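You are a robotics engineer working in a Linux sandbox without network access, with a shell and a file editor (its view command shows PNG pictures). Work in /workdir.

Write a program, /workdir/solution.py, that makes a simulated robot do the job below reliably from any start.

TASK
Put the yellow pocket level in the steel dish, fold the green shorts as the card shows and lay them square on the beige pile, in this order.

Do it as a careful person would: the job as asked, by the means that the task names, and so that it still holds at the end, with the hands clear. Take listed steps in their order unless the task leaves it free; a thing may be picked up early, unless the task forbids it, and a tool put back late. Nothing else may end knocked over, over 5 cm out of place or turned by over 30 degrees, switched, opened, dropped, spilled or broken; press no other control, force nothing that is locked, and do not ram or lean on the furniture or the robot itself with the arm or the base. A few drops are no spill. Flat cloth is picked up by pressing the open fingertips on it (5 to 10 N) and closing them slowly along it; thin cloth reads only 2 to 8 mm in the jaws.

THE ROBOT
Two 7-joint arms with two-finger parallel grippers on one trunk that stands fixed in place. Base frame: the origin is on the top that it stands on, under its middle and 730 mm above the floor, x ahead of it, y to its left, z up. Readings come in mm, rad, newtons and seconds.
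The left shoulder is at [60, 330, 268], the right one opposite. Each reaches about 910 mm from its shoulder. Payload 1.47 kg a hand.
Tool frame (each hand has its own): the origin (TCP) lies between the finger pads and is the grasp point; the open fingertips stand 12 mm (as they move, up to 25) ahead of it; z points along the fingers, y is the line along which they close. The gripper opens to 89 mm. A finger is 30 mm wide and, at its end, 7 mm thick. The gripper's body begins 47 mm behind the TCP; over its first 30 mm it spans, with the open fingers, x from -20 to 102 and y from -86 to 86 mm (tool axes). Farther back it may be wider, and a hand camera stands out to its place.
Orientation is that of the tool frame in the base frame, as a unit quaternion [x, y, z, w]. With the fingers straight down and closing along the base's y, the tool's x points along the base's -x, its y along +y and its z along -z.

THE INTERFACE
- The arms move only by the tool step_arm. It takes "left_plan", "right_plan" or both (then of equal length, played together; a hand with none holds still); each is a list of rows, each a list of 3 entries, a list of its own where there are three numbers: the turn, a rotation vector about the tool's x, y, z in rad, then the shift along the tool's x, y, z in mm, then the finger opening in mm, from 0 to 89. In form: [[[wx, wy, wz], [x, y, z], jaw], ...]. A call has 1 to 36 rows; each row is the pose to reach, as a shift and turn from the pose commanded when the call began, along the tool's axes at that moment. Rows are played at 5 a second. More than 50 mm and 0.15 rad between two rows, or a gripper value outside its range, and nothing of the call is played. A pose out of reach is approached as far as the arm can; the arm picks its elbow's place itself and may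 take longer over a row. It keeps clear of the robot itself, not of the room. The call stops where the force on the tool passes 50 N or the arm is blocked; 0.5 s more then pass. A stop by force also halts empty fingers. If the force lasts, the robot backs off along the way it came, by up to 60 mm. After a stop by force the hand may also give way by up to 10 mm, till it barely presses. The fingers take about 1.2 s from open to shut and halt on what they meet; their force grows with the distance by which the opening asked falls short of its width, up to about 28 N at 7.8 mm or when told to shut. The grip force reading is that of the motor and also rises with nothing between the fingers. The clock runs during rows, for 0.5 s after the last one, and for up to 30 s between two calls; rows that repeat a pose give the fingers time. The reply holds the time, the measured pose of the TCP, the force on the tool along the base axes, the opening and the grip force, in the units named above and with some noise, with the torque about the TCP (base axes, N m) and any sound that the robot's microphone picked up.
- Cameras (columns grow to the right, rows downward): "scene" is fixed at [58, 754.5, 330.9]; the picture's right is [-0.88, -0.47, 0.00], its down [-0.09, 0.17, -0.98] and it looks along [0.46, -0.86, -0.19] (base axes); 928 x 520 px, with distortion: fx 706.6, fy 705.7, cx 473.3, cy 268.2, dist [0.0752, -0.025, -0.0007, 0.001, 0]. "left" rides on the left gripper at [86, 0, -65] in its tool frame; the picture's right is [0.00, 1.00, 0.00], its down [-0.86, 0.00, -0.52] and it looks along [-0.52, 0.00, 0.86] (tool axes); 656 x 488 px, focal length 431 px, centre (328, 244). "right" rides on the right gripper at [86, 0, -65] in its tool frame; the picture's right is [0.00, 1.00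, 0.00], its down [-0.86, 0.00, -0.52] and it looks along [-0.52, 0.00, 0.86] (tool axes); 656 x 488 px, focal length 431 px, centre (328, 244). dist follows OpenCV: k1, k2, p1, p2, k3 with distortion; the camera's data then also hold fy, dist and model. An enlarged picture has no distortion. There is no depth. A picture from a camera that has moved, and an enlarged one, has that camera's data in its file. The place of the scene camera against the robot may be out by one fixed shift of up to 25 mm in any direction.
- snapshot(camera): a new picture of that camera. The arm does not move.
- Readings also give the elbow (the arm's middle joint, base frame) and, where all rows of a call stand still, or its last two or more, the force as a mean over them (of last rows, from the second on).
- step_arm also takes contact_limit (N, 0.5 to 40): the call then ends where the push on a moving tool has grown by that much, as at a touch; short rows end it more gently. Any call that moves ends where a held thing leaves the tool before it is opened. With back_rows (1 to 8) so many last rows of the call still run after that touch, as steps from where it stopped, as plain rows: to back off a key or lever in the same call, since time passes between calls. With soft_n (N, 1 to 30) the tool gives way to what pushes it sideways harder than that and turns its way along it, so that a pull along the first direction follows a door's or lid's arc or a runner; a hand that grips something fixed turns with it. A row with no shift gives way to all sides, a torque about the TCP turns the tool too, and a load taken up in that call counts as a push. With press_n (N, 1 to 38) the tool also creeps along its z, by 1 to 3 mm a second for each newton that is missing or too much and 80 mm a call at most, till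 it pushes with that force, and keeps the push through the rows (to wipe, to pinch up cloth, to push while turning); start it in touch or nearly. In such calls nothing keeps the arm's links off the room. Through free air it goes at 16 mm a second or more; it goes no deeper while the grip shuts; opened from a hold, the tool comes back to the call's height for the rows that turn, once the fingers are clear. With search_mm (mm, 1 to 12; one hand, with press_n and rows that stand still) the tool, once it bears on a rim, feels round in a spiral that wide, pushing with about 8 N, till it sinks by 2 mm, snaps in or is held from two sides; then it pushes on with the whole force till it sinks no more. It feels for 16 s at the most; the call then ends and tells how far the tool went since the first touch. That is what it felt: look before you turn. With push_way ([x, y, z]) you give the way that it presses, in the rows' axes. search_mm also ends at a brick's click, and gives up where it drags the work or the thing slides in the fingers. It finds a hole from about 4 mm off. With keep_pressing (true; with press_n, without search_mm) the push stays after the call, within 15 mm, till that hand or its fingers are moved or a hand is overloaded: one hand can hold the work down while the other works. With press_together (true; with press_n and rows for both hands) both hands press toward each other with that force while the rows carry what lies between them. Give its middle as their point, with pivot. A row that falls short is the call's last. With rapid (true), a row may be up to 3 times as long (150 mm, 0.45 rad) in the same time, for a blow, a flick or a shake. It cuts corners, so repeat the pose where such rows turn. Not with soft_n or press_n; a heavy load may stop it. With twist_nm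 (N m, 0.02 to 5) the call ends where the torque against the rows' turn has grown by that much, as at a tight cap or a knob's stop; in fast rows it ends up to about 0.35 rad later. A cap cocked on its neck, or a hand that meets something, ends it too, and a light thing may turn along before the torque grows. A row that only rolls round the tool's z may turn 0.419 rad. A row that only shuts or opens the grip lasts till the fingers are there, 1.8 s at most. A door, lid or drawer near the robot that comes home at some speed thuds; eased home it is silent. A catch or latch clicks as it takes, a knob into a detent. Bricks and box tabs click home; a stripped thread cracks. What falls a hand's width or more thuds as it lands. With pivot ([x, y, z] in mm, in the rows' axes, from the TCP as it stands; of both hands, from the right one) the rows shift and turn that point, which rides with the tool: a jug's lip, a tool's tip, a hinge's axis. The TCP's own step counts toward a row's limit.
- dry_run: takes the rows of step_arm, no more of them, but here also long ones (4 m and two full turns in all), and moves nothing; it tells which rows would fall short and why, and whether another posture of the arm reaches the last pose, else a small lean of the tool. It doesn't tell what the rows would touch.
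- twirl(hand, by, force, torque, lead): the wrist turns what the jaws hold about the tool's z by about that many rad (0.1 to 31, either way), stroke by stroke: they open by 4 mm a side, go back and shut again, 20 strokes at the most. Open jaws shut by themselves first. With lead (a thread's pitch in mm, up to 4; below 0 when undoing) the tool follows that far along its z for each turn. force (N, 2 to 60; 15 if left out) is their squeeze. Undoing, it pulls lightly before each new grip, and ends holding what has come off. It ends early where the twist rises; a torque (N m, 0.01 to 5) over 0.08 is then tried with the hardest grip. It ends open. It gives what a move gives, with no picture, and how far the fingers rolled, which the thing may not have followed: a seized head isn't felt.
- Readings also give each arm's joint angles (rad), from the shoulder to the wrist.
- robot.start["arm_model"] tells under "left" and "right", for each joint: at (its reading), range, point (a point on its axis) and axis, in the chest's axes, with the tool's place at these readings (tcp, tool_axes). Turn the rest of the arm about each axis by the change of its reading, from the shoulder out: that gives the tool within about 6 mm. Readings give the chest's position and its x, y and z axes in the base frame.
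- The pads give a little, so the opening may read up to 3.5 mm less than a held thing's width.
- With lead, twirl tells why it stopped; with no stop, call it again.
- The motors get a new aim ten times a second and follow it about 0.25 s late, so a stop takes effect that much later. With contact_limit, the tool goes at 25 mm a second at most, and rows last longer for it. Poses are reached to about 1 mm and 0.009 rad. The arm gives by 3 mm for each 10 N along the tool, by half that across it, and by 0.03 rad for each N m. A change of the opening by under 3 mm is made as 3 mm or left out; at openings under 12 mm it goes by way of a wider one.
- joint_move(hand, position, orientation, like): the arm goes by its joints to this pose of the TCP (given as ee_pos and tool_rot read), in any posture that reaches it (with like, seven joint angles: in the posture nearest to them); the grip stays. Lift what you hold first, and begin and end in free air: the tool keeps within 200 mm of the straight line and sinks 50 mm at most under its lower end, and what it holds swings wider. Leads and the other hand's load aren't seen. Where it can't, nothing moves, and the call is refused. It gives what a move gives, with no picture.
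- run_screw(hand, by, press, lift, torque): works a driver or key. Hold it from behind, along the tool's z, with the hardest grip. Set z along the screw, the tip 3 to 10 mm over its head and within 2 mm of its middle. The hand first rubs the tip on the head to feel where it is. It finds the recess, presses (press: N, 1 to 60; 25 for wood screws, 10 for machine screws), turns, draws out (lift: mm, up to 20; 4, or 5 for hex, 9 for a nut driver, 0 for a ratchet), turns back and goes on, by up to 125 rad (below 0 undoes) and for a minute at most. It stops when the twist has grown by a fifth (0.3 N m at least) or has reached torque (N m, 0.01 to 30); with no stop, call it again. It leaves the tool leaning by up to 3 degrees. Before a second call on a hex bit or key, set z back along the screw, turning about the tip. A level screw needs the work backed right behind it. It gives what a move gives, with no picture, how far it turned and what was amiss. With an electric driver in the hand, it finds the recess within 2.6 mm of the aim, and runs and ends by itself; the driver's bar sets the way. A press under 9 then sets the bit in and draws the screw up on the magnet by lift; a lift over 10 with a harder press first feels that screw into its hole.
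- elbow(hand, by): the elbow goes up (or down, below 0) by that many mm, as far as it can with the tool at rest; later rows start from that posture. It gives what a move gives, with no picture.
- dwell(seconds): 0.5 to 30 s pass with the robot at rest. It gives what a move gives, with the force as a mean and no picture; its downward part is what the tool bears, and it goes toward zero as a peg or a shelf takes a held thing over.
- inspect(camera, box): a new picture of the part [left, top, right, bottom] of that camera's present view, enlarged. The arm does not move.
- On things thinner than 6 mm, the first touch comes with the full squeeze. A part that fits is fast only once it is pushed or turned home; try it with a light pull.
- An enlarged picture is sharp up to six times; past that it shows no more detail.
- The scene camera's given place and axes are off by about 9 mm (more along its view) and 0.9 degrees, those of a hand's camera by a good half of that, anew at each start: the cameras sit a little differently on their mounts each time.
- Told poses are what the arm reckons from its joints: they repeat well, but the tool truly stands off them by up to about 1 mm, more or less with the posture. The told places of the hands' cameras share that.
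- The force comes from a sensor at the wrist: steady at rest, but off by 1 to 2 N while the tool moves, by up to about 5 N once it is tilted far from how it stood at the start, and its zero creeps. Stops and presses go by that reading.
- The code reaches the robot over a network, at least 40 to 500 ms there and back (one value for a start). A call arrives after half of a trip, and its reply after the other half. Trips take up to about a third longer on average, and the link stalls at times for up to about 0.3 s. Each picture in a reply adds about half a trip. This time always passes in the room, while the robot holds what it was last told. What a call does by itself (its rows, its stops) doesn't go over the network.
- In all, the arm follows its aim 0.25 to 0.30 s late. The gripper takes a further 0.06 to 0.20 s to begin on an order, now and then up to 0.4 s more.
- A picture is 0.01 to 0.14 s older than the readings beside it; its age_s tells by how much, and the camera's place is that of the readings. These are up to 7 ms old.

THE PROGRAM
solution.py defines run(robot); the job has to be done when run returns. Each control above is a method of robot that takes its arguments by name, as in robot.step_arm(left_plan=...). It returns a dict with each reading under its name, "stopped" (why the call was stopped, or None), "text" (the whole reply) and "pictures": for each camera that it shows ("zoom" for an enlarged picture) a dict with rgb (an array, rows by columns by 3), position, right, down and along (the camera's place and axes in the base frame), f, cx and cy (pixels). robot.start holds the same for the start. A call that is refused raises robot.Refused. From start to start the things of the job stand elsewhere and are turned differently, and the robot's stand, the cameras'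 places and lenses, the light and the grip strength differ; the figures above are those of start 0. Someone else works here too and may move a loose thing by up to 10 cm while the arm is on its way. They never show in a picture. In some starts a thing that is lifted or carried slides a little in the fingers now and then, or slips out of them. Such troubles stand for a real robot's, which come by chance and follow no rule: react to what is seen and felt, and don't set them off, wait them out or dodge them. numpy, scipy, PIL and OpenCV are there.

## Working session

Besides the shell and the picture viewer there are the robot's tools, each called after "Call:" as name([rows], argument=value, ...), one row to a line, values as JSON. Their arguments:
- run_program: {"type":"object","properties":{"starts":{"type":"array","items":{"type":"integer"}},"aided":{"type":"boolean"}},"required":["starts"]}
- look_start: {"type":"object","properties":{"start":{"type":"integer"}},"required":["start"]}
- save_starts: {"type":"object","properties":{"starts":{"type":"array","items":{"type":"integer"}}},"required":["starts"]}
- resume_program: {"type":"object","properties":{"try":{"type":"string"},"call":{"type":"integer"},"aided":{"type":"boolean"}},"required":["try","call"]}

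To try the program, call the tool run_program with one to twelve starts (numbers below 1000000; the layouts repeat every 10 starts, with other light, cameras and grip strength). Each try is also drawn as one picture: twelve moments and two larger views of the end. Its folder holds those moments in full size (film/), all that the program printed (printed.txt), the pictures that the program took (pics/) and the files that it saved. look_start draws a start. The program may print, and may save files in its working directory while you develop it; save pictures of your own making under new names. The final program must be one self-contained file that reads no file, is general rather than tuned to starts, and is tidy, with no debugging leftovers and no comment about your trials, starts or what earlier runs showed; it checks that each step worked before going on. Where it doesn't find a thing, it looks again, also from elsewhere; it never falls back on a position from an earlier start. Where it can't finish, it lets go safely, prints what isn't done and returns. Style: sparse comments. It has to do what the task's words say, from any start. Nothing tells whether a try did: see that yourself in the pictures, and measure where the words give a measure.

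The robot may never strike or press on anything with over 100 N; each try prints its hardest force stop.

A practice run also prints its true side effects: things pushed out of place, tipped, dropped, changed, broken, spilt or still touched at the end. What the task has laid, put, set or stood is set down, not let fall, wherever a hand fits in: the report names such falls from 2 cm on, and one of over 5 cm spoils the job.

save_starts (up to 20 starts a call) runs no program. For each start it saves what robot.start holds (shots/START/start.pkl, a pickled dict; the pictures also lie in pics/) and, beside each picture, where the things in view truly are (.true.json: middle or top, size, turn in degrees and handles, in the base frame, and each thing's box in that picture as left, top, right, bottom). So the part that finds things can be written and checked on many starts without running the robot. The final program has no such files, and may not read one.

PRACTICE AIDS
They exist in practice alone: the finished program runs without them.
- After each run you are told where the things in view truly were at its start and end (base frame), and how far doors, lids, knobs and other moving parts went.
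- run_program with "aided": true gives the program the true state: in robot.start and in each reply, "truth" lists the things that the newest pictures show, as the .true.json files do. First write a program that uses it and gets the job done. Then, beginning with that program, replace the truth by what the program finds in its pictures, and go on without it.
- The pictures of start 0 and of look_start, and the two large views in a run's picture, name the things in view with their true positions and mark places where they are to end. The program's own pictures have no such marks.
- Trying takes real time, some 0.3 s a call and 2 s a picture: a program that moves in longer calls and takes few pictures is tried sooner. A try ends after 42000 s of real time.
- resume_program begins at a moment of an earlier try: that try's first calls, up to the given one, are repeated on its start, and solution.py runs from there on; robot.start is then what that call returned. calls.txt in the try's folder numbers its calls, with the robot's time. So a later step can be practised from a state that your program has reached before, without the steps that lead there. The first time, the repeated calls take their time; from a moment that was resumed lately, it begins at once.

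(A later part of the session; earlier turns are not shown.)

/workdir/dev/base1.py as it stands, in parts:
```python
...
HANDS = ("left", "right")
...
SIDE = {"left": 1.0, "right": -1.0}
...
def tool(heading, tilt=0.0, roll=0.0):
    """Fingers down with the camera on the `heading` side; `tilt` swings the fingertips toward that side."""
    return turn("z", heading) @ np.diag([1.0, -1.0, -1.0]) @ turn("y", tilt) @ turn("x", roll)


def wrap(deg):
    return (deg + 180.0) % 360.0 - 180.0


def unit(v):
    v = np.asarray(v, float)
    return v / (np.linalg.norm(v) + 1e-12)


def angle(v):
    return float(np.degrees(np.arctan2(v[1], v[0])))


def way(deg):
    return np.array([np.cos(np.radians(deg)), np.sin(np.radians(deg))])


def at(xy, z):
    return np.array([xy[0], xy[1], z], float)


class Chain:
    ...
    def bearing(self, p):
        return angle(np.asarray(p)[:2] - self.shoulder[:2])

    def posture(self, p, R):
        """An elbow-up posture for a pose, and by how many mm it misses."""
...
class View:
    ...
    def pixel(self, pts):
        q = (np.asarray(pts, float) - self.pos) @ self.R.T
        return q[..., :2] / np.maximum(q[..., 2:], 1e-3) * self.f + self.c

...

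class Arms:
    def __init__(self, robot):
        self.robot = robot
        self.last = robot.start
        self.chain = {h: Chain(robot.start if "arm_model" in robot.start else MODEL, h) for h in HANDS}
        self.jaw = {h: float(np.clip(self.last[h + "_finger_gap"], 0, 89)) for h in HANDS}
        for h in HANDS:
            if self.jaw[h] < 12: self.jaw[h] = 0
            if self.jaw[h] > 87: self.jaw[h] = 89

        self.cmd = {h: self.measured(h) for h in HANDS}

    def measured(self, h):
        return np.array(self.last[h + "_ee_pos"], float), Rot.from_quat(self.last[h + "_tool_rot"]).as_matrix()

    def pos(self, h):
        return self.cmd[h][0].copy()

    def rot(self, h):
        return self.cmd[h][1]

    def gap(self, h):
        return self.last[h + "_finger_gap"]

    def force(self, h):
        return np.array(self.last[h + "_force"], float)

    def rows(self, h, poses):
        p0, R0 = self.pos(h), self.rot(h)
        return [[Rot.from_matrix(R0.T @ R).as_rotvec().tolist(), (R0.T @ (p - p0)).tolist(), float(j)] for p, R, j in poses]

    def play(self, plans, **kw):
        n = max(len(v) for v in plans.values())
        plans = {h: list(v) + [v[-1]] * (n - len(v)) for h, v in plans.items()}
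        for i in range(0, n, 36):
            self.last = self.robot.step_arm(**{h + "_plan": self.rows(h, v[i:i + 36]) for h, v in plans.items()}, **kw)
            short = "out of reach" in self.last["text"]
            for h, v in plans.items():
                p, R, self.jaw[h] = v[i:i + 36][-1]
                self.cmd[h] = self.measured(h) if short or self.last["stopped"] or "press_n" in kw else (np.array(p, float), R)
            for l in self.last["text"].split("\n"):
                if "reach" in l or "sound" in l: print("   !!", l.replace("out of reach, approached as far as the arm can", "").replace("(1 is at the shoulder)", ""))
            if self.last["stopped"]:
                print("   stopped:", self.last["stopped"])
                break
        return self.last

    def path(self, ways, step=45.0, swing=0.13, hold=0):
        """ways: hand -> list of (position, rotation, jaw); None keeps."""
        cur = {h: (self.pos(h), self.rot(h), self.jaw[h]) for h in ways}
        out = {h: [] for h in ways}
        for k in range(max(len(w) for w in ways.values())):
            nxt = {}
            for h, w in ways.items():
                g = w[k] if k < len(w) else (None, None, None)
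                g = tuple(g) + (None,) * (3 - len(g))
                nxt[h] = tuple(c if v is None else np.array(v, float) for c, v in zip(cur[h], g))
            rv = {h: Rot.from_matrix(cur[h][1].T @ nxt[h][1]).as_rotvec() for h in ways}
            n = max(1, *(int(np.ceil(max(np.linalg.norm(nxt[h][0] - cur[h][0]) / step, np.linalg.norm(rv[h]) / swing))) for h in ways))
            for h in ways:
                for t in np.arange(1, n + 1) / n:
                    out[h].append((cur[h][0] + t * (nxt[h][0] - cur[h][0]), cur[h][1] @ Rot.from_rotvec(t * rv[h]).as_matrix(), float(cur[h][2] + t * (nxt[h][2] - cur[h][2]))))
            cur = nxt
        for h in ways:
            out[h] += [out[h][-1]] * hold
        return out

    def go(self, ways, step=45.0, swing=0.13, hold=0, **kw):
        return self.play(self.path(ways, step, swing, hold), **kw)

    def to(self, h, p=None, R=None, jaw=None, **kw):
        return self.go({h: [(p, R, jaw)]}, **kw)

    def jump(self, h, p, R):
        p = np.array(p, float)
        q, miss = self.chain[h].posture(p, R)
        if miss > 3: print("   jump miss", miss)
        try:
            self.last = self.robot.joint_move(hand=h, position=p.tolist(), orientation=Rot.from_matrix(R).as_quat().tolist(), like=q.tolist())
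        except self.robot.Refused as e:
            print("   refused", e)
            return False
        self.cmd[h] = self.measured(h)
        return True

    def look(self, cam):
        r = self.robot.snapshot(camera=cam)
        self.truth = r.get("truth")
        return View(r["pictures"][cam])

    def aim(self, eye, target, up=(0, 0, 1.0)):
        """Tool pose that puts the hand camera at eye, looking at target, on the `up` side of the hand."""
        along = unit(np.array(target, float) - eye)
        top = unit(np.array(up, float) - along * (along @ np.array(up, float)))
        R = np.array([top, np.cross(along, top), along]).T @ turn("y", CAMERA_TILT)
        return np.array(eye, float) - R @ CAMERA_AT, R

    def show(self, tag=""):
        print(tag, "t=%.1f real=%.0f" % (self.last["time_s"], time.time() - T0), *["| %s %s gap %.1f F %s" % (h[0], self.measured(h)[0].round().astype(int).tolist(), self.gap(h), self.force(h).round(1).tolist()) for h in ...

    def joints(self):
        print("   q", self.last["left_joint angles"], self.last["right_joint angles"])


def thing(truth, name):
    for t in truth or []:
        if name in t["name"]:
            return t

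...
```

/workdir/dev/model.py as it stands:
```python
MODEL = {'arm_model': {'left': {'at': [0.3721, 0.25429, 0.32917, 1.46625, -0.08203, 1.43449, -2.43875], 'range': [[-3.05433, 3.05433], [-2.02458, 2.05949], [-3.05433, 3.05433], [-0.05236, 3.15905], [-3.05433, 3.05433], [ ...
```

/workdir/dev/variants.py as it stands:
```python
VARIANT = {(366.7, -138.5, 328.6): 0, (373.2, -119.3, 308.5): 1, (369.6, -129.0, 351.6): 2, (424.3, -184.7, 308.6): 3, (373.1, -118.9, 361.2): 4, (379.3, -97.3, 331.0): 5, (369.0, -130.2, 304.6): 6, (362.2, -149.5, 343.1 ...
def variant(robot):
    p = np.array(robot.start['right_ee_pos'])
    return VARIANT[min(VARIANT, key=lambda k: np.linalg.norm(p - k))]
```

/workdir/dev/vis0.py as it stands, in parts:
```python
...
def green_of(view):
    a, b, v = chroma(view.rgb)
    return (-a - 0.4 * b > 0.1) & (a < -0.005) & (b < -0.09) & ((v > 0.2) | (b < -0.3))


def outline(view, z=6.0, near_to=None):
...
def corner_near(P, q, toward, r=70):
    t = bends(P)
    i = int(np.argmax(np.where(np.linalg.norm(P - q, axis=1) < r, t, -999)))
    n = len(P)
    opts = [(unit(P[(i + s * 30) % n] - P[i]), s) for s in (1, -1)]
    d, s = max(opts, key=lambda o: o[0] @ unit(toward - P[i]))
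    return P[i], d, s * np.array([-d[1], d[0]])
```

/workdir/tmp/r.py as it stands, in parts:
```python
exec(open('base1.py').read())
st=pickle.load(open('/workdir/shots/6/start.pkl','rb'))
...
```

```bash
cd /workdir/dev; python3 - <<'E'
s=open('base1.py').read()
head=s[:s.index('class Arms:')]
arms='''class Arms:
    FAR, NEAR = 632.0, 128.0

    def __init__(self, robot):
        self.robot = robot
        self.last = robot.start
        self.chain = {h: Chain(robot.start if "arm_model" in robot.start else MODEL, h) for h in HANDS}
        self.jaw = {h: float(np.clip(self.last[h + "_finger_gap"], 0, 89)) for h in HANDS}
        for h in HANDS:
            if self.jaw[h] < 17: self.jaw[h] = 0
            if self.jaw[h] > 87: self.jaw[h] = 89
        self.cmd = {h: self.measured(h) for h in HANDS}
        self.short = False

    def measured(self, h):
        return np.array(self.last[h + "_ee_pos"], float), Rot.from_quat(self.last[h + "_tool_rot"]).as_matrix()

    def pos(self, h):
        return self.cmd[h][0].copy()

    def rot(self, h):
        return self.cmd[h][1]

    def gap(self, h):
        return self.last[h + "_finger_gap"]

    def force(self, h):
        return np.array(self.last[h + "_force"], float)

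    def excess(self, h, p, R):
        """By how much the wrist would be too far from (above 0) or too near to (below 0) the shoulder."""
        z = R[:, 2]
        d = p - 247 * z - self.chain[h].shoulder
        along = d @ z
        far = np.hypot(along, np.linalg.norm(d - along * z) - 76) - self.FAR
        near = np.hypot(d[0], d[1]) - 76 * abs(z[2]) - self.NEAR + max(0.0, 0.15 * d[2])
        return far if far > 0 else min(near, 0.0)

    def lean(self, h, p, R):
        """The orientation nearest to R with which the arm reaches p."""
        sign = np.sign(self.excess(h, p, R))
        if sign == 0:
            return R
        out = p[:2] - self.chain[h].shoulder[:2]
        lo, hi = 0.0, 50.0
        for _ in range(8):
            mid = (lo + hi) / 2
            lo, hi = (mid, hi) if sign * self.excess(h, p, swung(R, out, sign * mid)) > 0 else (lo, mid)
        return swung(R, out, sign * hi)

    def rows(self, h, poses):
        p0, R0 = self.cmd[h]
        return [[Rot.from_matrix(R0.T @ R).as_rotvec().tolist(), (R0.T @ (p - p0)).tolist(), float(j)] for p, R, j in poses]

    def play(self, plans, **kw):
        n = max(len(v) for v in plans.values())
        for i in range(0, n, 36):
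            self.last = self.robot.step_arm(**{h + "_plan": self.rows(h, v[i:i + 36]) for h, v in plans.items()}, **kw)
            self.short = "out of reach" in self.last["text"]
            for h, v in plans.items():
                p, R, self.jaw[h] = v[i:i + 36][-1]
                self.cmd[h] = self.measured(h) if self.short or self.last["stopped"] or "press_n" in kw else (np.array(p, float), R)
            for l in self.last["text"].split("\\n"):
                if "reach" in l or "sound" in l: print("   !!", l.replace("out of reach, approached as far as the arm can", "").replace("(1 is at the shoulder)", ""))
            if self.last["stopped"]:
                print("   stopped:", self.last["stopped"])
            if self.last["stopped"] or self.short:
                return False
        return True

    def path(self, goals, step=48.0, swing=0.14, hold=0):
        """Rows through a list of goals, each hand -> (position, rotation, jaw), where None keeps what is."""
        hands = sorted({h for g in goals for h in g})
        cur = {h: (*self.cmd[h], self.jaw[h]) for h in hands}
        out = {h: [] for h in hands}
        for goal in goals:
            nxt = {}
            for h in hands:
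                g = (tuple(goal.get(h, ())) + (None,) * 3)[:3]
                p, R, j = (c if v is None else np.array(v, float) for c, v in zip(cur[h], g))
                nxt[h] = p, self.lean(h, p, R), j
            rv = {h: Rot.from_matrix(cur[h][1].T @ nxt[h][1]).as_rotvec() for h in hands}
            n = max(1, *(int(np.ceil(max(np.linalg.norm(nxt[h][0] - cur[h][0]) / step, np.linalg.norm(rv[h]) / swing))) for h in hands))
            while True:
                leg = {h: [] for h in hands}
                for h in hands:
                    for t in np.arange(1, n + 1) / n:
                        p = cur[h][0] + t * (nxt[h][0] - cur[h][0])
                        R = self.lean(h, p, cur[h][1] @ Rot.from_rotvec(t * rv[h]).as_matrix())
                        leg[h].append((p, R, float(cur[h][2] + t * (nxt[h][2] - cur[h][2]))))
                worst = max(Rot.from_matrix(a[1].T @ b[1]).magnitude() for h in hands for a, b in zip([cur[h]] + leg[h], leg[h]))
                if worst <= swing * 1.04 or n > 80:
                    break
                n += 1 + n // 5
            for h in hands:
                out[h] += leg[h]
                cur[h] = leg[h][-1]
        return {h: v + [v[-1]] * hold for h, v in out.items()}

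    def go(self, *goals, step=48.0, swing=0.14, hold=0, **kw):
        return self.play(self.path(goals, step, swing, hold), **kw)

    def to(self, h, p=None, R=None, jaw=None, **kw):
        return self.go({h: (p, R, jaw)}, **kw)

    def jump(self, h, p, R):
        p = np.array(p, float)
        R = self.lean(h, p, R)
        q, miss = self.chain[h].posture(p, R)
        if miss > 3: print("   jump miss", miss)
        try:
            self.last = self.robot.joint_move(hand=h, position=p.tolist(), orientation=Rot.from_matrix(R).as_quat().tolist(), like=q.tolist())
        except self.robot.Refused as e:
            print("   refused", e)
            return False
        self.cmd[h] = self.measured(h)
        return True

'''
tail=s[s.index('    def look(self, cam):'):]
head=head.replace('''def wrap(deg):''','''def swung(R, toward, deg):
    """R with the fingertips swung toward a level direction."""
    d = unit(toward)
    return Rot.from_rotvec(np.radians(deg) * np.array([d[1], -d[0], 0.0])).as_matrix() @ R


def wrap(deg):''')
open('base2.py','w').write(head+arms+tail)
E
cat > e7.py <<'E'
import builtins
_log = open("log.txt", "w")
def print(*a):
    builtins.print(*a, file=_log, flush=True)

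GHOST = False

def tip(jaw):
    return 25 - 13 * (jaw / 89.0) ** 2

def tr(A, tag=""):
    g = thing(A.last.get("truth") or A.truth, "green")
    if g: print("   T", tag, "c", g["centre"], "own", g["own_corners"], "neck", g["neck"], "top", g["top_z"], "open", g["lies_open"])
    return g

def near(A, h, xy, heading, period=180):
    b = A.chain[h].bearing(xy)
    return b + (heading - b + period / 2) % period - period / 2

def level_aided(A, truth):
    lv, dish = thing(truth, "level"), thing(truth, "dish")
    d = np.array((dish.get("top") or dish["centre"])[:2])
    for _ in range(4):
        p = np.array(lv["centre"][:2])
        if np.linalg.norm(p - d) < 40: return
        A.jump("right", at(p, 150), tool(near(A, "right", p, lv["yaw"])))
        A.look("right"); lv = thing(A.truth, "level") or lv; p = np.array(lv["centre"][:2])
        R = tool(near(A, "right", p, lv["yaw"]))
        A.go({"right": (at(p, 80), R, 60)}, {"right": (at(p, 29), R, 60)}, hold=1)
        A.to("right", jaw=0); A.show("level")
        R = tool(near(A, "right", d, dish["yaw"] + 90))
        ok = A.go({"right": (at(p, 64),)}, {"right": (at(d, 64), R)}, {"right": (at(d, 34),)}, step=30, hold=1)
        A.to("right", jaw=50); A.to("right", at(A.pos("right"), 200), jaw=60); A.show("level placed")
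        A.look("right"); lv = thing(A.truth, "level") or lv

def pinch(A, grips, press=7, rows=6):
    """grips: hand -> (xy, heading, jaw). Hands are already above."""
    if GHOST:
        A.go({h: (at(xy, 120), tool(hd), 0) for h, (xy, hd, jaw) in grips.items()}); return
    A.go({h: (at(xy, tip(jaw) + 12), tool(hd), jaw) for h, (xy, hd, jaw) in grips.items()}, step=40); A.show("low")
    A.play({h: [(A.pos(h), A.rot(h), j) for j in [jaw] * 2 + list(np.linspace(jaw, 0, rows + 1)[1:]) + [0]] for h, (xy, hd, jaw) in grips.items()}, press_n=press); A.show("pinched")

def low(z):
    return max(z, 120) if GHOST else z

class Pair:
    def __init__(self, A, headings, axis=None):
        self.A = A
        d = A.pos("left")[:2] - A.pos("right")[:2]
        self.span, self.axis = np.linalg.norm(d), angle(d)
        self.mid = (A.pos("left")[:2] + A.pos("right")[:2]) / 2
        self.delta = {h: headings[h] - (self.axis if axis is None else axis) for h in HANDS}

    def pose(self, mid, z, axis, toward=(1, 0), by=0):
        return {h: (at(np.array(mid) + SIDE[h] * self.span / 2 * way(axis), low(z)), swung(tool(axis + self.delta[h]), toward, by)) for h in HANDS}

    def tauten(self, mid, z, axis, most, want=2.0):
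        A = self.A
        for _ in range(5):
            t = (A.force("right") - A.force("left"))[:2] @ way(axis) / 2
            if t > want or self.span >= most or GHOST: break
            self.span = min(most, self.span + (18 if t < 1 else 7))
            A.go(self.pose(mid, z, axis)); A.show("span %d" % self.span)

def release(A, hands, jaw=40, up=120, back=(0, 0)):
    A.go(*[{h: (None, None, jaw) for h in hands}] * 3, {h: (A.pos(h) - 50 * A.rot(h)[:, 2],) for h in hands}, {h: (A.pos(h) + at(back, up), None, 89) for h in hands}); A.show("free")

def overview(A, xy, tag, z=660):
    A.jump("right", [260, -380, 380], tool(0))
    A.jump("left", *A.aim(at(xy, z), at(xy, 0), (1, 0, 0)))
    v = A.look("left"); tr(A, tag)
    cv2.imwrite(tag + ".png", cv2.resize(rectified(v, xy, 0, 330, 1.0)[:, :, ::-1], None, fx=1, fy=1))
    return v

def rectified(view, centre, theta, half, mm, z=8.0, image=None):
    s = np.arange(half, -half, -mm)
    U, V = np.meshgrid(s, s, indexing="ij")
    P = np.array(centre[:2]) + U[..., None] * way(theta) + V[..., None] * way(theta + 90)
    px = view.pixel(np.dstack([P, np.full_like(U, z)])).astype(np.float32)
    return cv2.remap(view.rgb if image is None else image, px[..., 0], px[..., 1], cv2.INTER_LINEAR)

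def cloth_points(view, centre):
    m = rectified(view, centre, 0, 400, 2.0, image=green_of(view).astype(np.uint8) * 255) > 127
    n, lab, st, _ = cv2.connectedComponentsWithStats(cv2.morphologyEx(m.astype(np.uint8), cv2.MORPH_OPEN, np.ones((3, 3))))
    i, j = np.nonzero(lab == 1 + np.argmax(st[1:, 4]))
    return np.array(centre[:2]) + np.c_[400 - 2.0 * i, 400 - 2.0 * j]

def corner_grip(kind, T, u, v):
    s = np.sign(u[0] * v[1] - u[1] * v[0])
    if kind == 1: return T + 13 * u + 24 * v, (0 if s > 0 else 180), 50
    if kind == 2: return T + 16 * u + 18 * v, -90 * s, 64
    return T + 15 * u + 15 * v, -45 * s, 70

def run(robot):
    A = Arms(robot)
    k = variant(robot)
    kind = 1 + k % 3
    cjaw, cpress, croll = [(85, 7, 0), (60, 7, 35), (85, 10, 35), (60, 10, 0)][k // 3]
    djaw, dpress, inset = [(80, 10, 25), (50, 7, 20), (80, 7, 20), (50, 10, 28)][(k + k // 4) % 4]
    eh, eroll = [(75, 0), (75, 35), (105, 35)][(k + k // 3) % 3]
    print("variant", k, "kind", kind, "C", cjaw, cpress, croll, "D", djaw, dpress, inset, "E", eh, eroll)
    A.jump("left", [300, 400, 400], tool(0))
    if not GHOST: level_aided(A, robot.start["truth"])
    g = thing(robot.start["truth"], "green")
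    A.jump("right", *A.aim(at(g["own_corners"][2][:2], 330), at(g["own_corners"][2][:2], 0), at(way(50), 0)))
    v = A.look("right"); g = tr(A) or g
    T, u, w = corner_near(outline(v, 10), np.array(g["own_corners"][2][:2]), np.array(g["neck"][:2]))
    p, d1, jaw = corner_grip(kind, T, u, w)
    print("W1", T, u * 100, p, d1)
    A.go({"right": (at(p, 150), tool(angle(u) + d1), jaw)}); A.look("right")
    pinch(A, {"right": (p, angle(u) + d1, jaw)}, rows=5)
    A.go({"right": (at(p, low(100)),)}, {"right": ([360, 150, 450], tool(d1))}); A.show("up")
    A.go(*[{"right": (q, tool(d1))} for q in ([360, 200, 330], [360, 0, 170], [360, -130, low(50)])]); A.show("laid")
    A.jump("left", *A.aim(np.array([400, 130, 520.]), [400, 130, 0], at(way(-20), 0)))
    v = A.look("left"); g = tr(A)
    T, u, w = corner_near(outline(v, 8), np.array(g["own_corners"][3][:2]), A.pos("right")[:2])
    if GHOST: T, u, w = np.array([500, 70.]), way(-132), way(138)
    p, d2, jaw = corner_grip(kind, T, u, w)
    print("W2", T, u * 100, p, d2)
    A.go({"left": (at(p, 150), tool(angle(u) + d2), jaw)}); A.look("left")
    pinch(A, {"left": (p, angle(u) + d2, jaw)}, rows=5)
    B = Pair(A, {"right": 90 + d1, "left": -90 + d2}, 90)
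    B.span, yc = 250, 60
    A.go({h: (A.pos(h) + [0, 0, 80],) for h in HANDS}, B.pose([250, yc], 530, 90), hold=1); A.show("hung")
    B.tauten([250, yc], 530, 90, 330)
    A.look("scene"); A.look("left"); tr(A)
    A.go(B.pose([130, yc], 525, 90), B.pose([130, yc], 520, 90), B.pose([130, yc], 510, 90), B.pose([505, yc], 80, 90), B.pose([548, yc], 34, 90)); A.show("spread")
    release(A, HANDS)
    v = overview(A, [330, yc], "B")

    P = cloth_points(v, [330, yc])
    top = np.percentile(P[:, 0], 98.5)
    band = P[np.abs(P[:, 0] - (top - 30)) < 6]
    wy = (band[:, 1].min() + band[:, 1].max()) / 2
    wx = P[np.abs(P[:, 1] - wy) < 25][:, 0].max()
    band = P[np.abs(P[:, 0] - (wx - 330)) < 10]
    hy = (band[:, 1].min() + band[:, 1].max()) / 2
    hx = max(P[np.abs(P[:, 1] - hy - s * 50) < 15][:, 0].min() for s in (1, -1))
    ys = np.sort(P[(np.abs(P[:, 0] - hx - 30) < 3) & (np.abs(P[:, 1] - hy) < 70)][:, 1])
    if len(ys) > 2 and np.diff(ys).max() > 3:
        i = np.argmax(np.diff(ys)); hy = (ys[i] + ys[i + 1]) / 2
    a, b = np.array([wx - 25, wy]), np.array([hx + 32, hy])
    if GHOST: a, b = np.array([535., 60]), np.array([130., 60])
    print("C grips", a, b)
    A.jump("right", at(a, 160), tool(0)); A.jump("left", at(b, 160), tool(0))
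    pinch(A, {"right": (a, 0, cjaw), "left": (b, 0, 85)}, press=cpress)
    C = Pair(A, {"right": 0, "left": 0})
    mx = 545 - C.span / 2
    A.go(C.pose(C.mid, 150, C.axis), C.pose([mx, -90], 345, 180), hold=1); A.show("hung C")
    C.tauten([mx, -90], 345, 180, C.span + 30, 2.5)
    A.look("scene"); A.look("right"); tr(A)
    A.go(C.pose([mx, -185], 335, 180), C.pose([mx, -185], 325, 180), C.pose([mx, 95], 75, 180, (0, -1), croll * 0.7), C.pose([mx, 140], 36, 180, (0, -1), croll)); A.show("laid C")
    release(A, HANDS)
    v = overview(A, [330, 10], "C")

    P = cloth_points(v, [330, 10])
    top = np.percentile(P[:, 0], 99)
    band = P[np.abs(P[:, 0] - (top - 272)) < 15]
    a, b = np.array([top - 272, np.percentile(band[:, 1], 99) - inset]), np.array([top - 272, np.percentile(band[:, 1], 1) + inset + 4])
    if GHOST: a, b = np.array([290., 120]), np.array([290., -110])
    print("D grips", a, b)
    if a[1] - b[1] < 170: return
    A.jump("left", at(a, 160), tool(90)); A.jump("right", at(b, 160), tool(90))
    pinch(A, {"left": (a, 90, djaw), "right": (b, 90, djaw)}, press=dpress)
    D = Pair(A, {"right": 90, "left": 90})
    A.go(D.pose(D.mid, 150, 90), D.pose([330, 100], 345, 90), hold=1); A.show("hung D")
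    D.tauten([330, 100], 345, 90, D.span + 25)
    A.look("scene"); A.look("left"); tr(A)
    end = np.array([215, 275 + D.span / 2])
    A.go(D.pose(end + [255, 0], 345, 90), D.pose(end + [255, 0], 335, 90), D.pose(end + [40, 0], 110, 90), D.pose(end, 72, 90)); A.show("laid D")
    A.to("right", at(A.pos("right"), low(42)))
    release(A, ["right"], back=(60, -150))
    A.look("scene"); A.look("right"); tr(A)
    A.jump("right", [260, -380, 380], tool(0))
    F = np.array([182, 597]) - 125 * way(-8) + (152 - inset) * way(82)
    A.go({"left": (at(A.pos("left"), eh), tool(90))}, {"left": (at(F, eh), swung(tool(82), way(-8), eroll))}, {"left": (at(F, 68),)}, step=25); A.show("dragged")
    release(A, ["left"])
    A.jump("left", *A.aim(np.array([220, 590, 560.]), [220, 590, 0], (1, 0, 0)))
    v = A.look("left"); tr(A, "E"); A.show()
    cv2.imwrite("E.png", rectified(v, [220, 560], 0, 330, 1.0, 40)[:, :, ::-1])
    A.look("scene")
E
sed 's/^GHOST = False/GHOST = True/' e7.py > ../tmp/g.py; cat base2.py model.py variants.py vis0.py ../tmp/g.py > ../solution.py; python3 -c "
import ast;ast.parse(open('/workdir/solution.py').read())"
```

```text
(no output)
```

Call:
run_program(starts=[36,46,56], aided=true)

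```text
start 36: the program crashed; ended at 40 s after 21 calls; force stops 0; side effects: none; picture: runs/011_start36/film.png
truly, at the start (base frame, mm): yellow pocket level middle [276.0, -66.0, 16.0], turned -144.0 degrees; steel dish top [323.0, -267.0, 4.0], turned -109.0 degrees; green work shorts middle [302.0, 158.0, 27.0], its own corners (two of the hem, then the upper outer ends) [[271.0, 183.0, 1.0], [240.0, 81.0, 1.0], [432.0, 109.0, 2.0], [342.0, 224.0, 1.0]], the middle of its top edge [396.0, 256.0, 1.0], 24% lying open; steel dish middle [323.0, -267.0, 10.0], turned -109.0 degrees
truly, at the end (base frame, mm): yellow pocket level middle [276.0, -66.0, 16.0], turned -144.0 degrees; steel dish top [323.0, -267.0, 4.0], turned -109.0 degrees; green work shorts middle [302.0, 158.0, 27.0], its own corners (two of the hem, then the upper outer ends) [[271.0, 183.0, 1.0], [240.0, 81.0, 1.0], [432.0, 109.0, 2.0], [342.0, 224.0, 1.0]], the middle of its top edge [396.0, 256.0, 1.0], 24% lying open; steel dish middle [323.0, -267.0, 10.0], turned -109.0 degrees
Traceback (most recent call last):
  File "solution.py", line 433, in run
    hy = (band[:, 1].min() + band[:, 1].max()) / 2
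          ~~~~~~~~~~~~~~^^
ValueError: zero-size array to reduction operation minimum which has no identity

start 46: the program crashed; ended at 41 s after 21 calls; force stops 0; side effects: none; picture: runs/011_start46/film.png
truly, at the start (base frame, mm): yellow pocket level middle [276.0, -66.0, 16.0], turned -144.0 degrees; steel dish top [323.0, -267.0, 4.0], turned -109.0 degrees; green work shorts middle [302.0, 158.0, 27.0], its own corners (two of the hem, then the upper outer ends) [[271.0, 183.0, 1.0], [240.0, 81.0, 1.0], [432.0, 109.0, 2.0], [342.0, 224.0, 1.0]], the middle of its top edge [396.0, 256.0, 1.0], 24% lying open; steel dish middle [323.0, -267.0, 10.0], turned -109.0 degrees; folding card middle [570.0, 542.0, 130.0], turned -92.0 degrees
truly, at the end (base frame, mm): yellow pocket level middle [276.0, -66.0, 16.0], turned -144.0 degrees; steel dish top [323.0, -267.0, 4.0], turned -109.0 degrees; green work shorts middle [302.0, 158.0, 27.0], its own corners (two of the hem, then the upper outer ends) [[271.0, 183.0, 1.0], [240.0, 81.0, 1.0], [432.0, 109.0, 2.0], [342.0, 224.0, 1.0]], the middle of its top edge [396.0, 256.0, 1.0], 24% lying open; steel dish middle [323.0, -267.0, 10.0], turned -109.0 degrees
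Traceback (most recent call last):
  File "solution.py", line 433, in run
    hy = (band[:, 1].min() + band[:, 1].max()) / 2
          ~~~~~~~~~~~~~~^^
ValueError: zero-size array to reduction operation minimum which has no identity

start 56: the program crashed; ended at 40 s after 21 calls; force stops 0; side effects: none; picture: runs/011_start56/film.png
truly, at the start (base frame, mm): yellow pocket level middle [276.0, -66.0, 16.0], turned -144.0 degrees; steel dish top [323.0, -267.0, 4.0], turned -109.0 degrees; green work shorts middle [302.0, 158.0, 27.0], its own corners (two of the hem, then the upper outer ends) [[271.0, 183.0, 1.0], [240.0, 81.0, 1.0], [432.0, 109.0, 2.0], [342.0, 224.0, 1.0]], the middle of its top edge [396.0, 256.0, 1.0], 24% lying open; folding card middle [570.0, 542.0, 130.0], turned -92.0 degrees; steel dish middle [323.0, -267.0, 10.0], turned -109.0 degrees
truly, at the end (base frame, mm): yellow pocket level middle [276.0, -66.0, 16.0], turned -144.0 degrees; steel dish top [323.0, -267.0, 4.0], turned -109.0 degrees; green work shorts middle [302.0, 158.0, 27.0], its own corners (two of the hem, then the upper outer ends) [[271.0, 183.0, 1.0], [240.0, 81.0, 1.0], [432.0, 109.0, 2.0], [342.0, 224.0, 1.0]], the middle of its top edge [396.0, 256.0, 1.0], 24% lying open; steel dish middle [323.0, -267.0, 10.0], turned -109.0 degrees
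Traceback (most recent call last):
  File "solution.py", line 433, in run
    hy = (band[:, 1].min() + band[:, 1].max()) / 2
          ~~~~~~~~~~~~~~^^
ValueError: zero-size array to reduction operation minimum which has no identity
```

```bash
cd /workdir/dev; cat ../runs/011_start46/log.txt | cut -c1-200; python3 - <<'E'
s=open('e7.py').read()
s=s.replace('''def cloth_points(view, centre):
''','''def cloth_points(view, centre):
    if GHOST: return np.mgrid[95:560:2, -150:270:2].reshape(2, -1).T.astype(float)
''')
open('e7.py','w').write(s)
E
sed 's/^GHOST = False/GHOST = True/' e7.py > ../tmp/g.py; cat base2.py model.py variants.py vis0.py ../tmp/g.py > ../solution.py
```

```text
variant 4 kind 2 C 60 7 35 D 50 7 20 E 105 35
   T  c [302.0, 158.0, 27.0] own [[271.0, 183.0, 1.0], [240.0, 81.0, 1.0], [432.0, 109.0, 2.0], [342.0, 224.0, 1.0]] neck [396.0, 256.0, 1.0] top 97.0 open 0.24
W1 [457.1 115. ] [-31.2  95. ] [435.  124.6] -90.0
up t=15.4 real=48 | l [300, 400, 400] gap 88.8 F [-0.2, -0.1, -0.6] | r [360, 150, 450] gap 0.0 F [-0.2, 0.2, 0.0]
laid t=19.3 real=62 | l [300, 400, 400] gap 88.8 F [0.1, -0.2, -0.3] | r [360, -130, 121] gap 0.0 F [0.1, 0.2, -0.2]
   T  c [302.0, 158.0, 27.0] own [[271.0, 183.0, 1.0], [240.0, 81.0, 1.0], [432.0, 109.0, 2.0], [342.0, 224.0, 1.0]] neck [396.0, 256.0, 1.0] top 97.0 open 0.24
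W2 [500.  70.] [-66.9 -74.3] [475.9  70.2] 90.0
hung t=29.0 real=101 | l [249, 185, 529] gap 0.0 F [0.4, 0.3, -0.6] | r [250, -65, 530] gap 0.0 F [0.0, 0.0, -0.2]
   T  c [302.0, 158.0, 27.0] own [[271.0, 183.0, 1.0], [240.0, 81.0, 1.0], [432.0, 109.0, 2.0], [342.0, 224.0, 1.0]] neck [396.0, 256.0, 1.0] top 97.0 open 0.24
spread t=33.7 real=122 | l [550, 184, 121] gap 0.0 F [0.3, 0.1, -0.1] | r [547, -64, 120] gap 0.0 F [0.0, 0.1, 0.3]
free t=36.4 real=131 | l [549, 184, 240] gap 88.5 F [-0.3, 0.3, -0.7] | r [547, -65, 241] gap 88.5 F [-0.1, 0.5, 0.2]
   T B c [302.0, 158.0, 27.0] own [[271.0, 183.0, 1.0], [240.0, 81.0, 1.0], [432.0, 109.0, 2.0], [342.0, 224.0, 1.0]] neck [396.0, 256.0, 1.0] top 97.0 open 0.24
```

Call:
run_program(starts=[36,46,56], aided=true)

```text
start 36: the program ran to its end; ended at 91 s after 49 calls; force stops 0; side effects: none; picture: runs/012_start36/film.png
truly, at the start (base frame, mm): yellow pocket level middle [276.0, -66.0, 16.0], turned -144.0 degrees; steel dish top [323.0, -267.0, 4.0], turned -109.0 degrees; green work shorts middle [302.0, 158.0, 27.0], its own corners (two of the hem, then the upper outer ends) [[271.0, 183.0, 1.0], [240.0, 81.0, 1.0], [432.0, 109.0, 2.0], [342.0, 224.0, 1.0]], the middle of its top edge [396.0, 256.0, 1.0], 24% lying open; steel dish middle [323.0, -267.0, 10.0], turned -109.0 degrees
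truly, at the end (base frame, mm): yellow pocket level middle [276.0, -66.0, 16.0], turned -144.0 degrees; steel dish top [323.0, -267.0, 4.0], turned -109.0 degrees; green work shorts middle [302.0, 158.0, 27.0], its own corners (two of the hem, then the upper outer ends) [[271.0, 183.0, 1.0], [240.0, 81.0, 1.0], [432.0, 109.0, 2.0], [342.0, 224.0, 1.0]], the middle of its top edge [396.0, 256.0, 1.0], 24% lying open; steel dish middle [323.0, -267.0, 10.0], turned -109.0 degrees; folded beige shorts middle [182.0, 597.0, 24.0], turned -98.0 degrees

start 46: the program ran to its end; ended at 94 s after 49 calls; force stops 0; side effects: none; picture: runs/012_start46/film.png
truly, at the start (base frame, mm): yellow pocket level middle [276.0, -66.0, 16.0], turned -144.0 degrees; steel dish top [323.0, -267.0, 4.0], turned -109.0 degrees; green work shorts middle [302.0, 158.0, 27.0], its own corners (two of the hem, then the upper outer ends) [[271.0, 183.0, 1.0], [240.0, 81.0, 1.0], [432.0, 109.0, 2.0], [342.0, 224.0, 1.0]], the middle of its top edge [396.0, 256.0, 1.0], 24% lying open; steel dish middle [323.0, -267.0, 10.0], turned -109.0 degrees; folding card middle [570.0, 542.0, 130.0], turned -92.0 degrees
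truly, at the end (base frame, mm): yellow pocket level middle [276.0, -66.0, 16.0], turned -144.0 degrees; steel dish top [323.0, -267.0, 4.0], turned -109.0 degrees; green work shorts middle [302.0, 158.0, 27.0], its own corners (two of the hem, then the upper outer ends) [[271.0, 183.0, 1.0], [240.0, 81.0, 1.0], [432.0, 109.0, 2.0], [342.0, 224.0, 1.0]], the middle of its top edge [396.0, 256.0, 1.0], 24% lying open; steel dish middle [323.0, -267.0, 10.0], turned -109.0 degrees; folded beige shorts middle [182.0, 597.0, 24.0], turned -98.0 degrees

start 56: the program ran to its end; ended at 90 s after 49 calls; force stops 0; side effects: none; picture: runs/012_start56/film.png
truly, at the start (base frame, mm): yellow pocket level middle [276.0, -66.0, 16.0], turned -144.0 degrees; steel dish top [323.0, -267.0, 4.0], turned -109.0 degrees; green work shorts middle [302.0, 158.0, 27.0], its own corners (two of the hem, then the upper outer ends) [[271.0, 183.0, 1.0], [240.0, 81.0, 1.0], [432.0, 109.0, 2.0], [342.0, 224.0, 1.0]], the middle of its top edge [396.0, 256.0, 1.0], 24% lying open; folding card middle [570.0, 542.0, 130.0], turned -92.0 degrees; steel dish middle [323.0, -267.0, 10.0], turned -109.0 degrees
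truly, at the end (base frame, mm): yellow pocket level middle [276.0, -66.0, 16.0], turned -144.0 degrees; steel dish top [323.0, -267.0, 4.0], turned -109.0 degrees; green work shorts middle [302.0, 158.0, 27.0], its own corners (two of the hem, then the upper outer ends) [[271.0, 183.0, 1.0], [240.0, 81.0, 1.0], [432.0, 109.0, 2.0], [342.0, 224.0, 1.0]], the middle of its top edge [396.0, 256.0, 1.0], 24% lying open; steel dish middle [323.0, -267.0, 10.0], turned -109.0 degrees; folded beige shorts middle [182.0, 597.0, 24.0], turned -98.0 degrees
```

```bash
cd /workdir/runs; for s in 36 46 56; do grep -v "   T" 012_start$s/log.txt | grep -E "variant|!!|stopped|refused|miss|laid D|dragged" | cut -c1-220; done
```

```text
variant 3 kind 1 C 60 7 35 D 50 10 28 E 75 35
laid D t=73.5 real=268 | l [215, 506, 118] gap 0.0 F [0.3, -0.2, -0.2] | r [217, 275, 122] gap 0.0 F [0.3, 0.1, 0.0]
dragged t=85.3 real=314 | l [75, 738, 66] gap 0.0 F [0.1, -0.1, -0.2] | r [260, -380, 380] gap 88.4 F [0.0, 0.1, 0.1]
variant 4 kind 2 C 60 7 35 D 50 7 20 E 105 35
laid D t=76.2 real=277 | l [216, 505, 119] gap 0.0 F [0.4, 0.0, -0.3] | r [214, 274, 120] gap 0.0 F [0.1, -0.3, 0.2]
dragged t=87.6 real=321 | l [80, 745, 67] gap 0.0 F [0.0, 0.5, -0.3] | r [260, -380, 380] gap 88.8 F [0.0, 0.0, 0.2]
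variant 5 kind 3 C 60 7 35 D 80 7 20 E 75 0
   !! left hand : row 11 (row 11: the arm would meet the robot's body; short by 9.0 mm and 0.0 rad)
laid D t=74.1 real=273 | l [214, 503, 119] gap 0.0 F [0.3, 0.1, -0.7] | r [216, 275, 120] gap 0.0 F [0.4, -0.3, -0.3]
dragged t=84.1 real=312 | l [75, 744, 68] gap 0.0 F [0.1, 0.0, -0.3] | r [260, -380, 380] gap 88.8 F [0.1, -0.2, -0.2]
```

```bash
cd /workdir/runs; grep -B2 -A2 '!!' 012_start56/log.txt | cut -c1-200
```

```text
hung C t=51.3 real=178 | l [141, -91, 345] gap 0.0 F [0.0, 0.0, -0.6] | r [546, -90, 345] gap 0.0 F [0.0, -0.2, 0.0]
   T  c [302.0, 158.0, 27.0] own [[271.0, 183.0, 1.0], [240.0, 81.0, 1.0], [432.0, 109.0, 2.0], [342.0, 224.0, 1.0]] neck [396.0, 256.0, 1.0] top 97.0 open 0.24
   !! left hand : row 11 (row 11: the arm would meet the robot's body; short by 9.0 mm and 0.0 rad)
laid C t=55.7 real=200 | l [140, 88, 126] gap 0.0 F [0.2, 0.1, -0.5] | r [544, 96, 118] gap 0.0 F [-0.4, 0.0, -0.8]
free t=57.8 real=206 | l [140, 88, 246] gap 88.8 F [0.1, 0.3, -0.5] | r [545, 95, 240] gap 88.8 F [-0.1, 0.0, 0.2]
```

View /workdir/runs/012_start56/film.png

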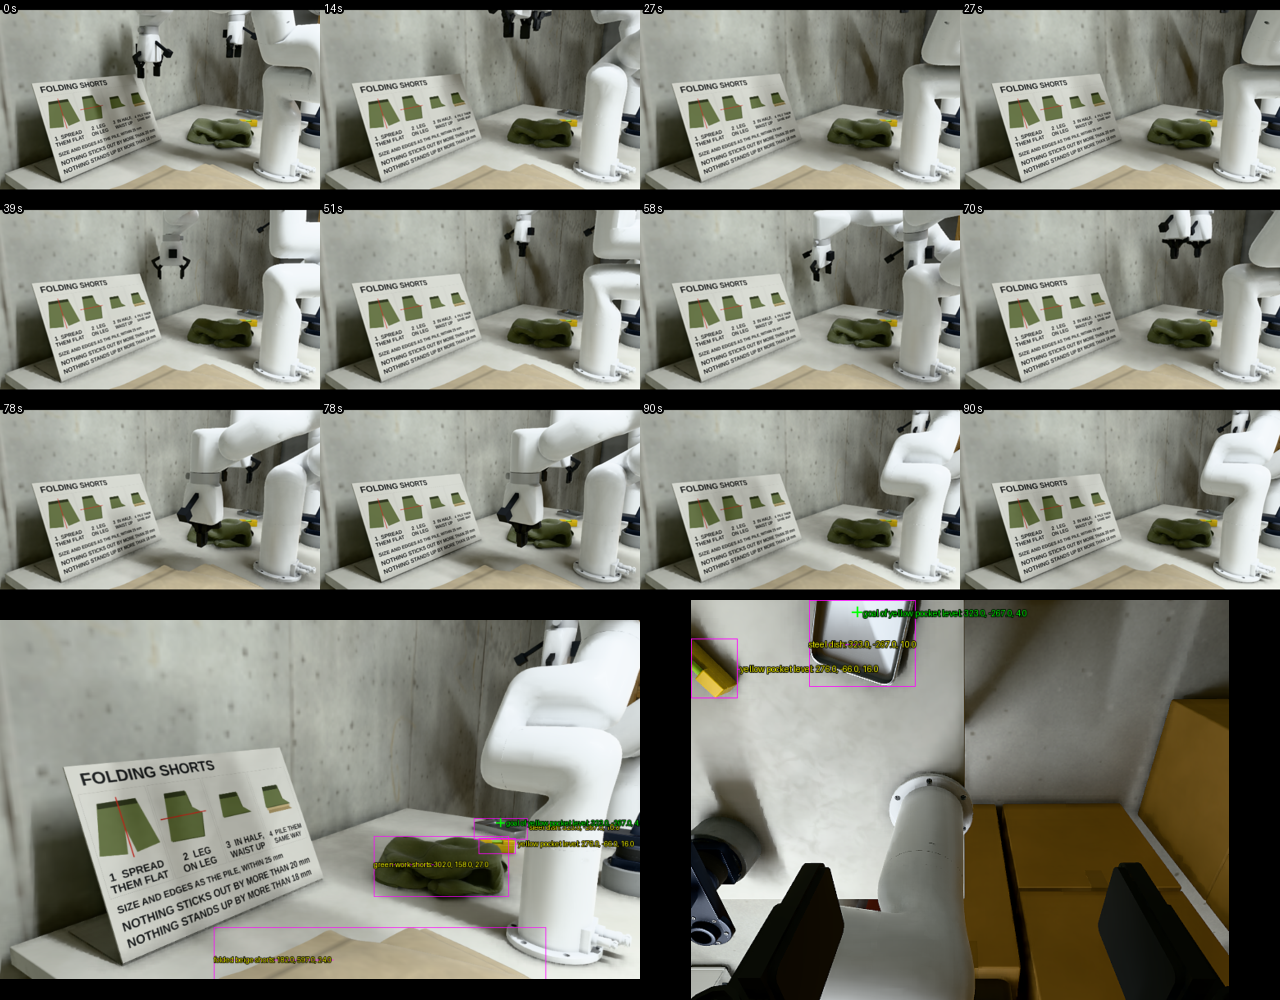

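```bash
cd /workdir/dev; python3 - <<'E'
s=open('e7.py').read()
s=s.replace('''swung(tool(axis + self.delta[h]), toward, by))''','''swung(tool(axis + self.delta[h]), toward, by * (h == "right")))''')
open('e7.py','w').write(s)
E
cat base2.py model.py variants.py vis0.py e7.py > ../solution.py
```

```text
(no output)
```

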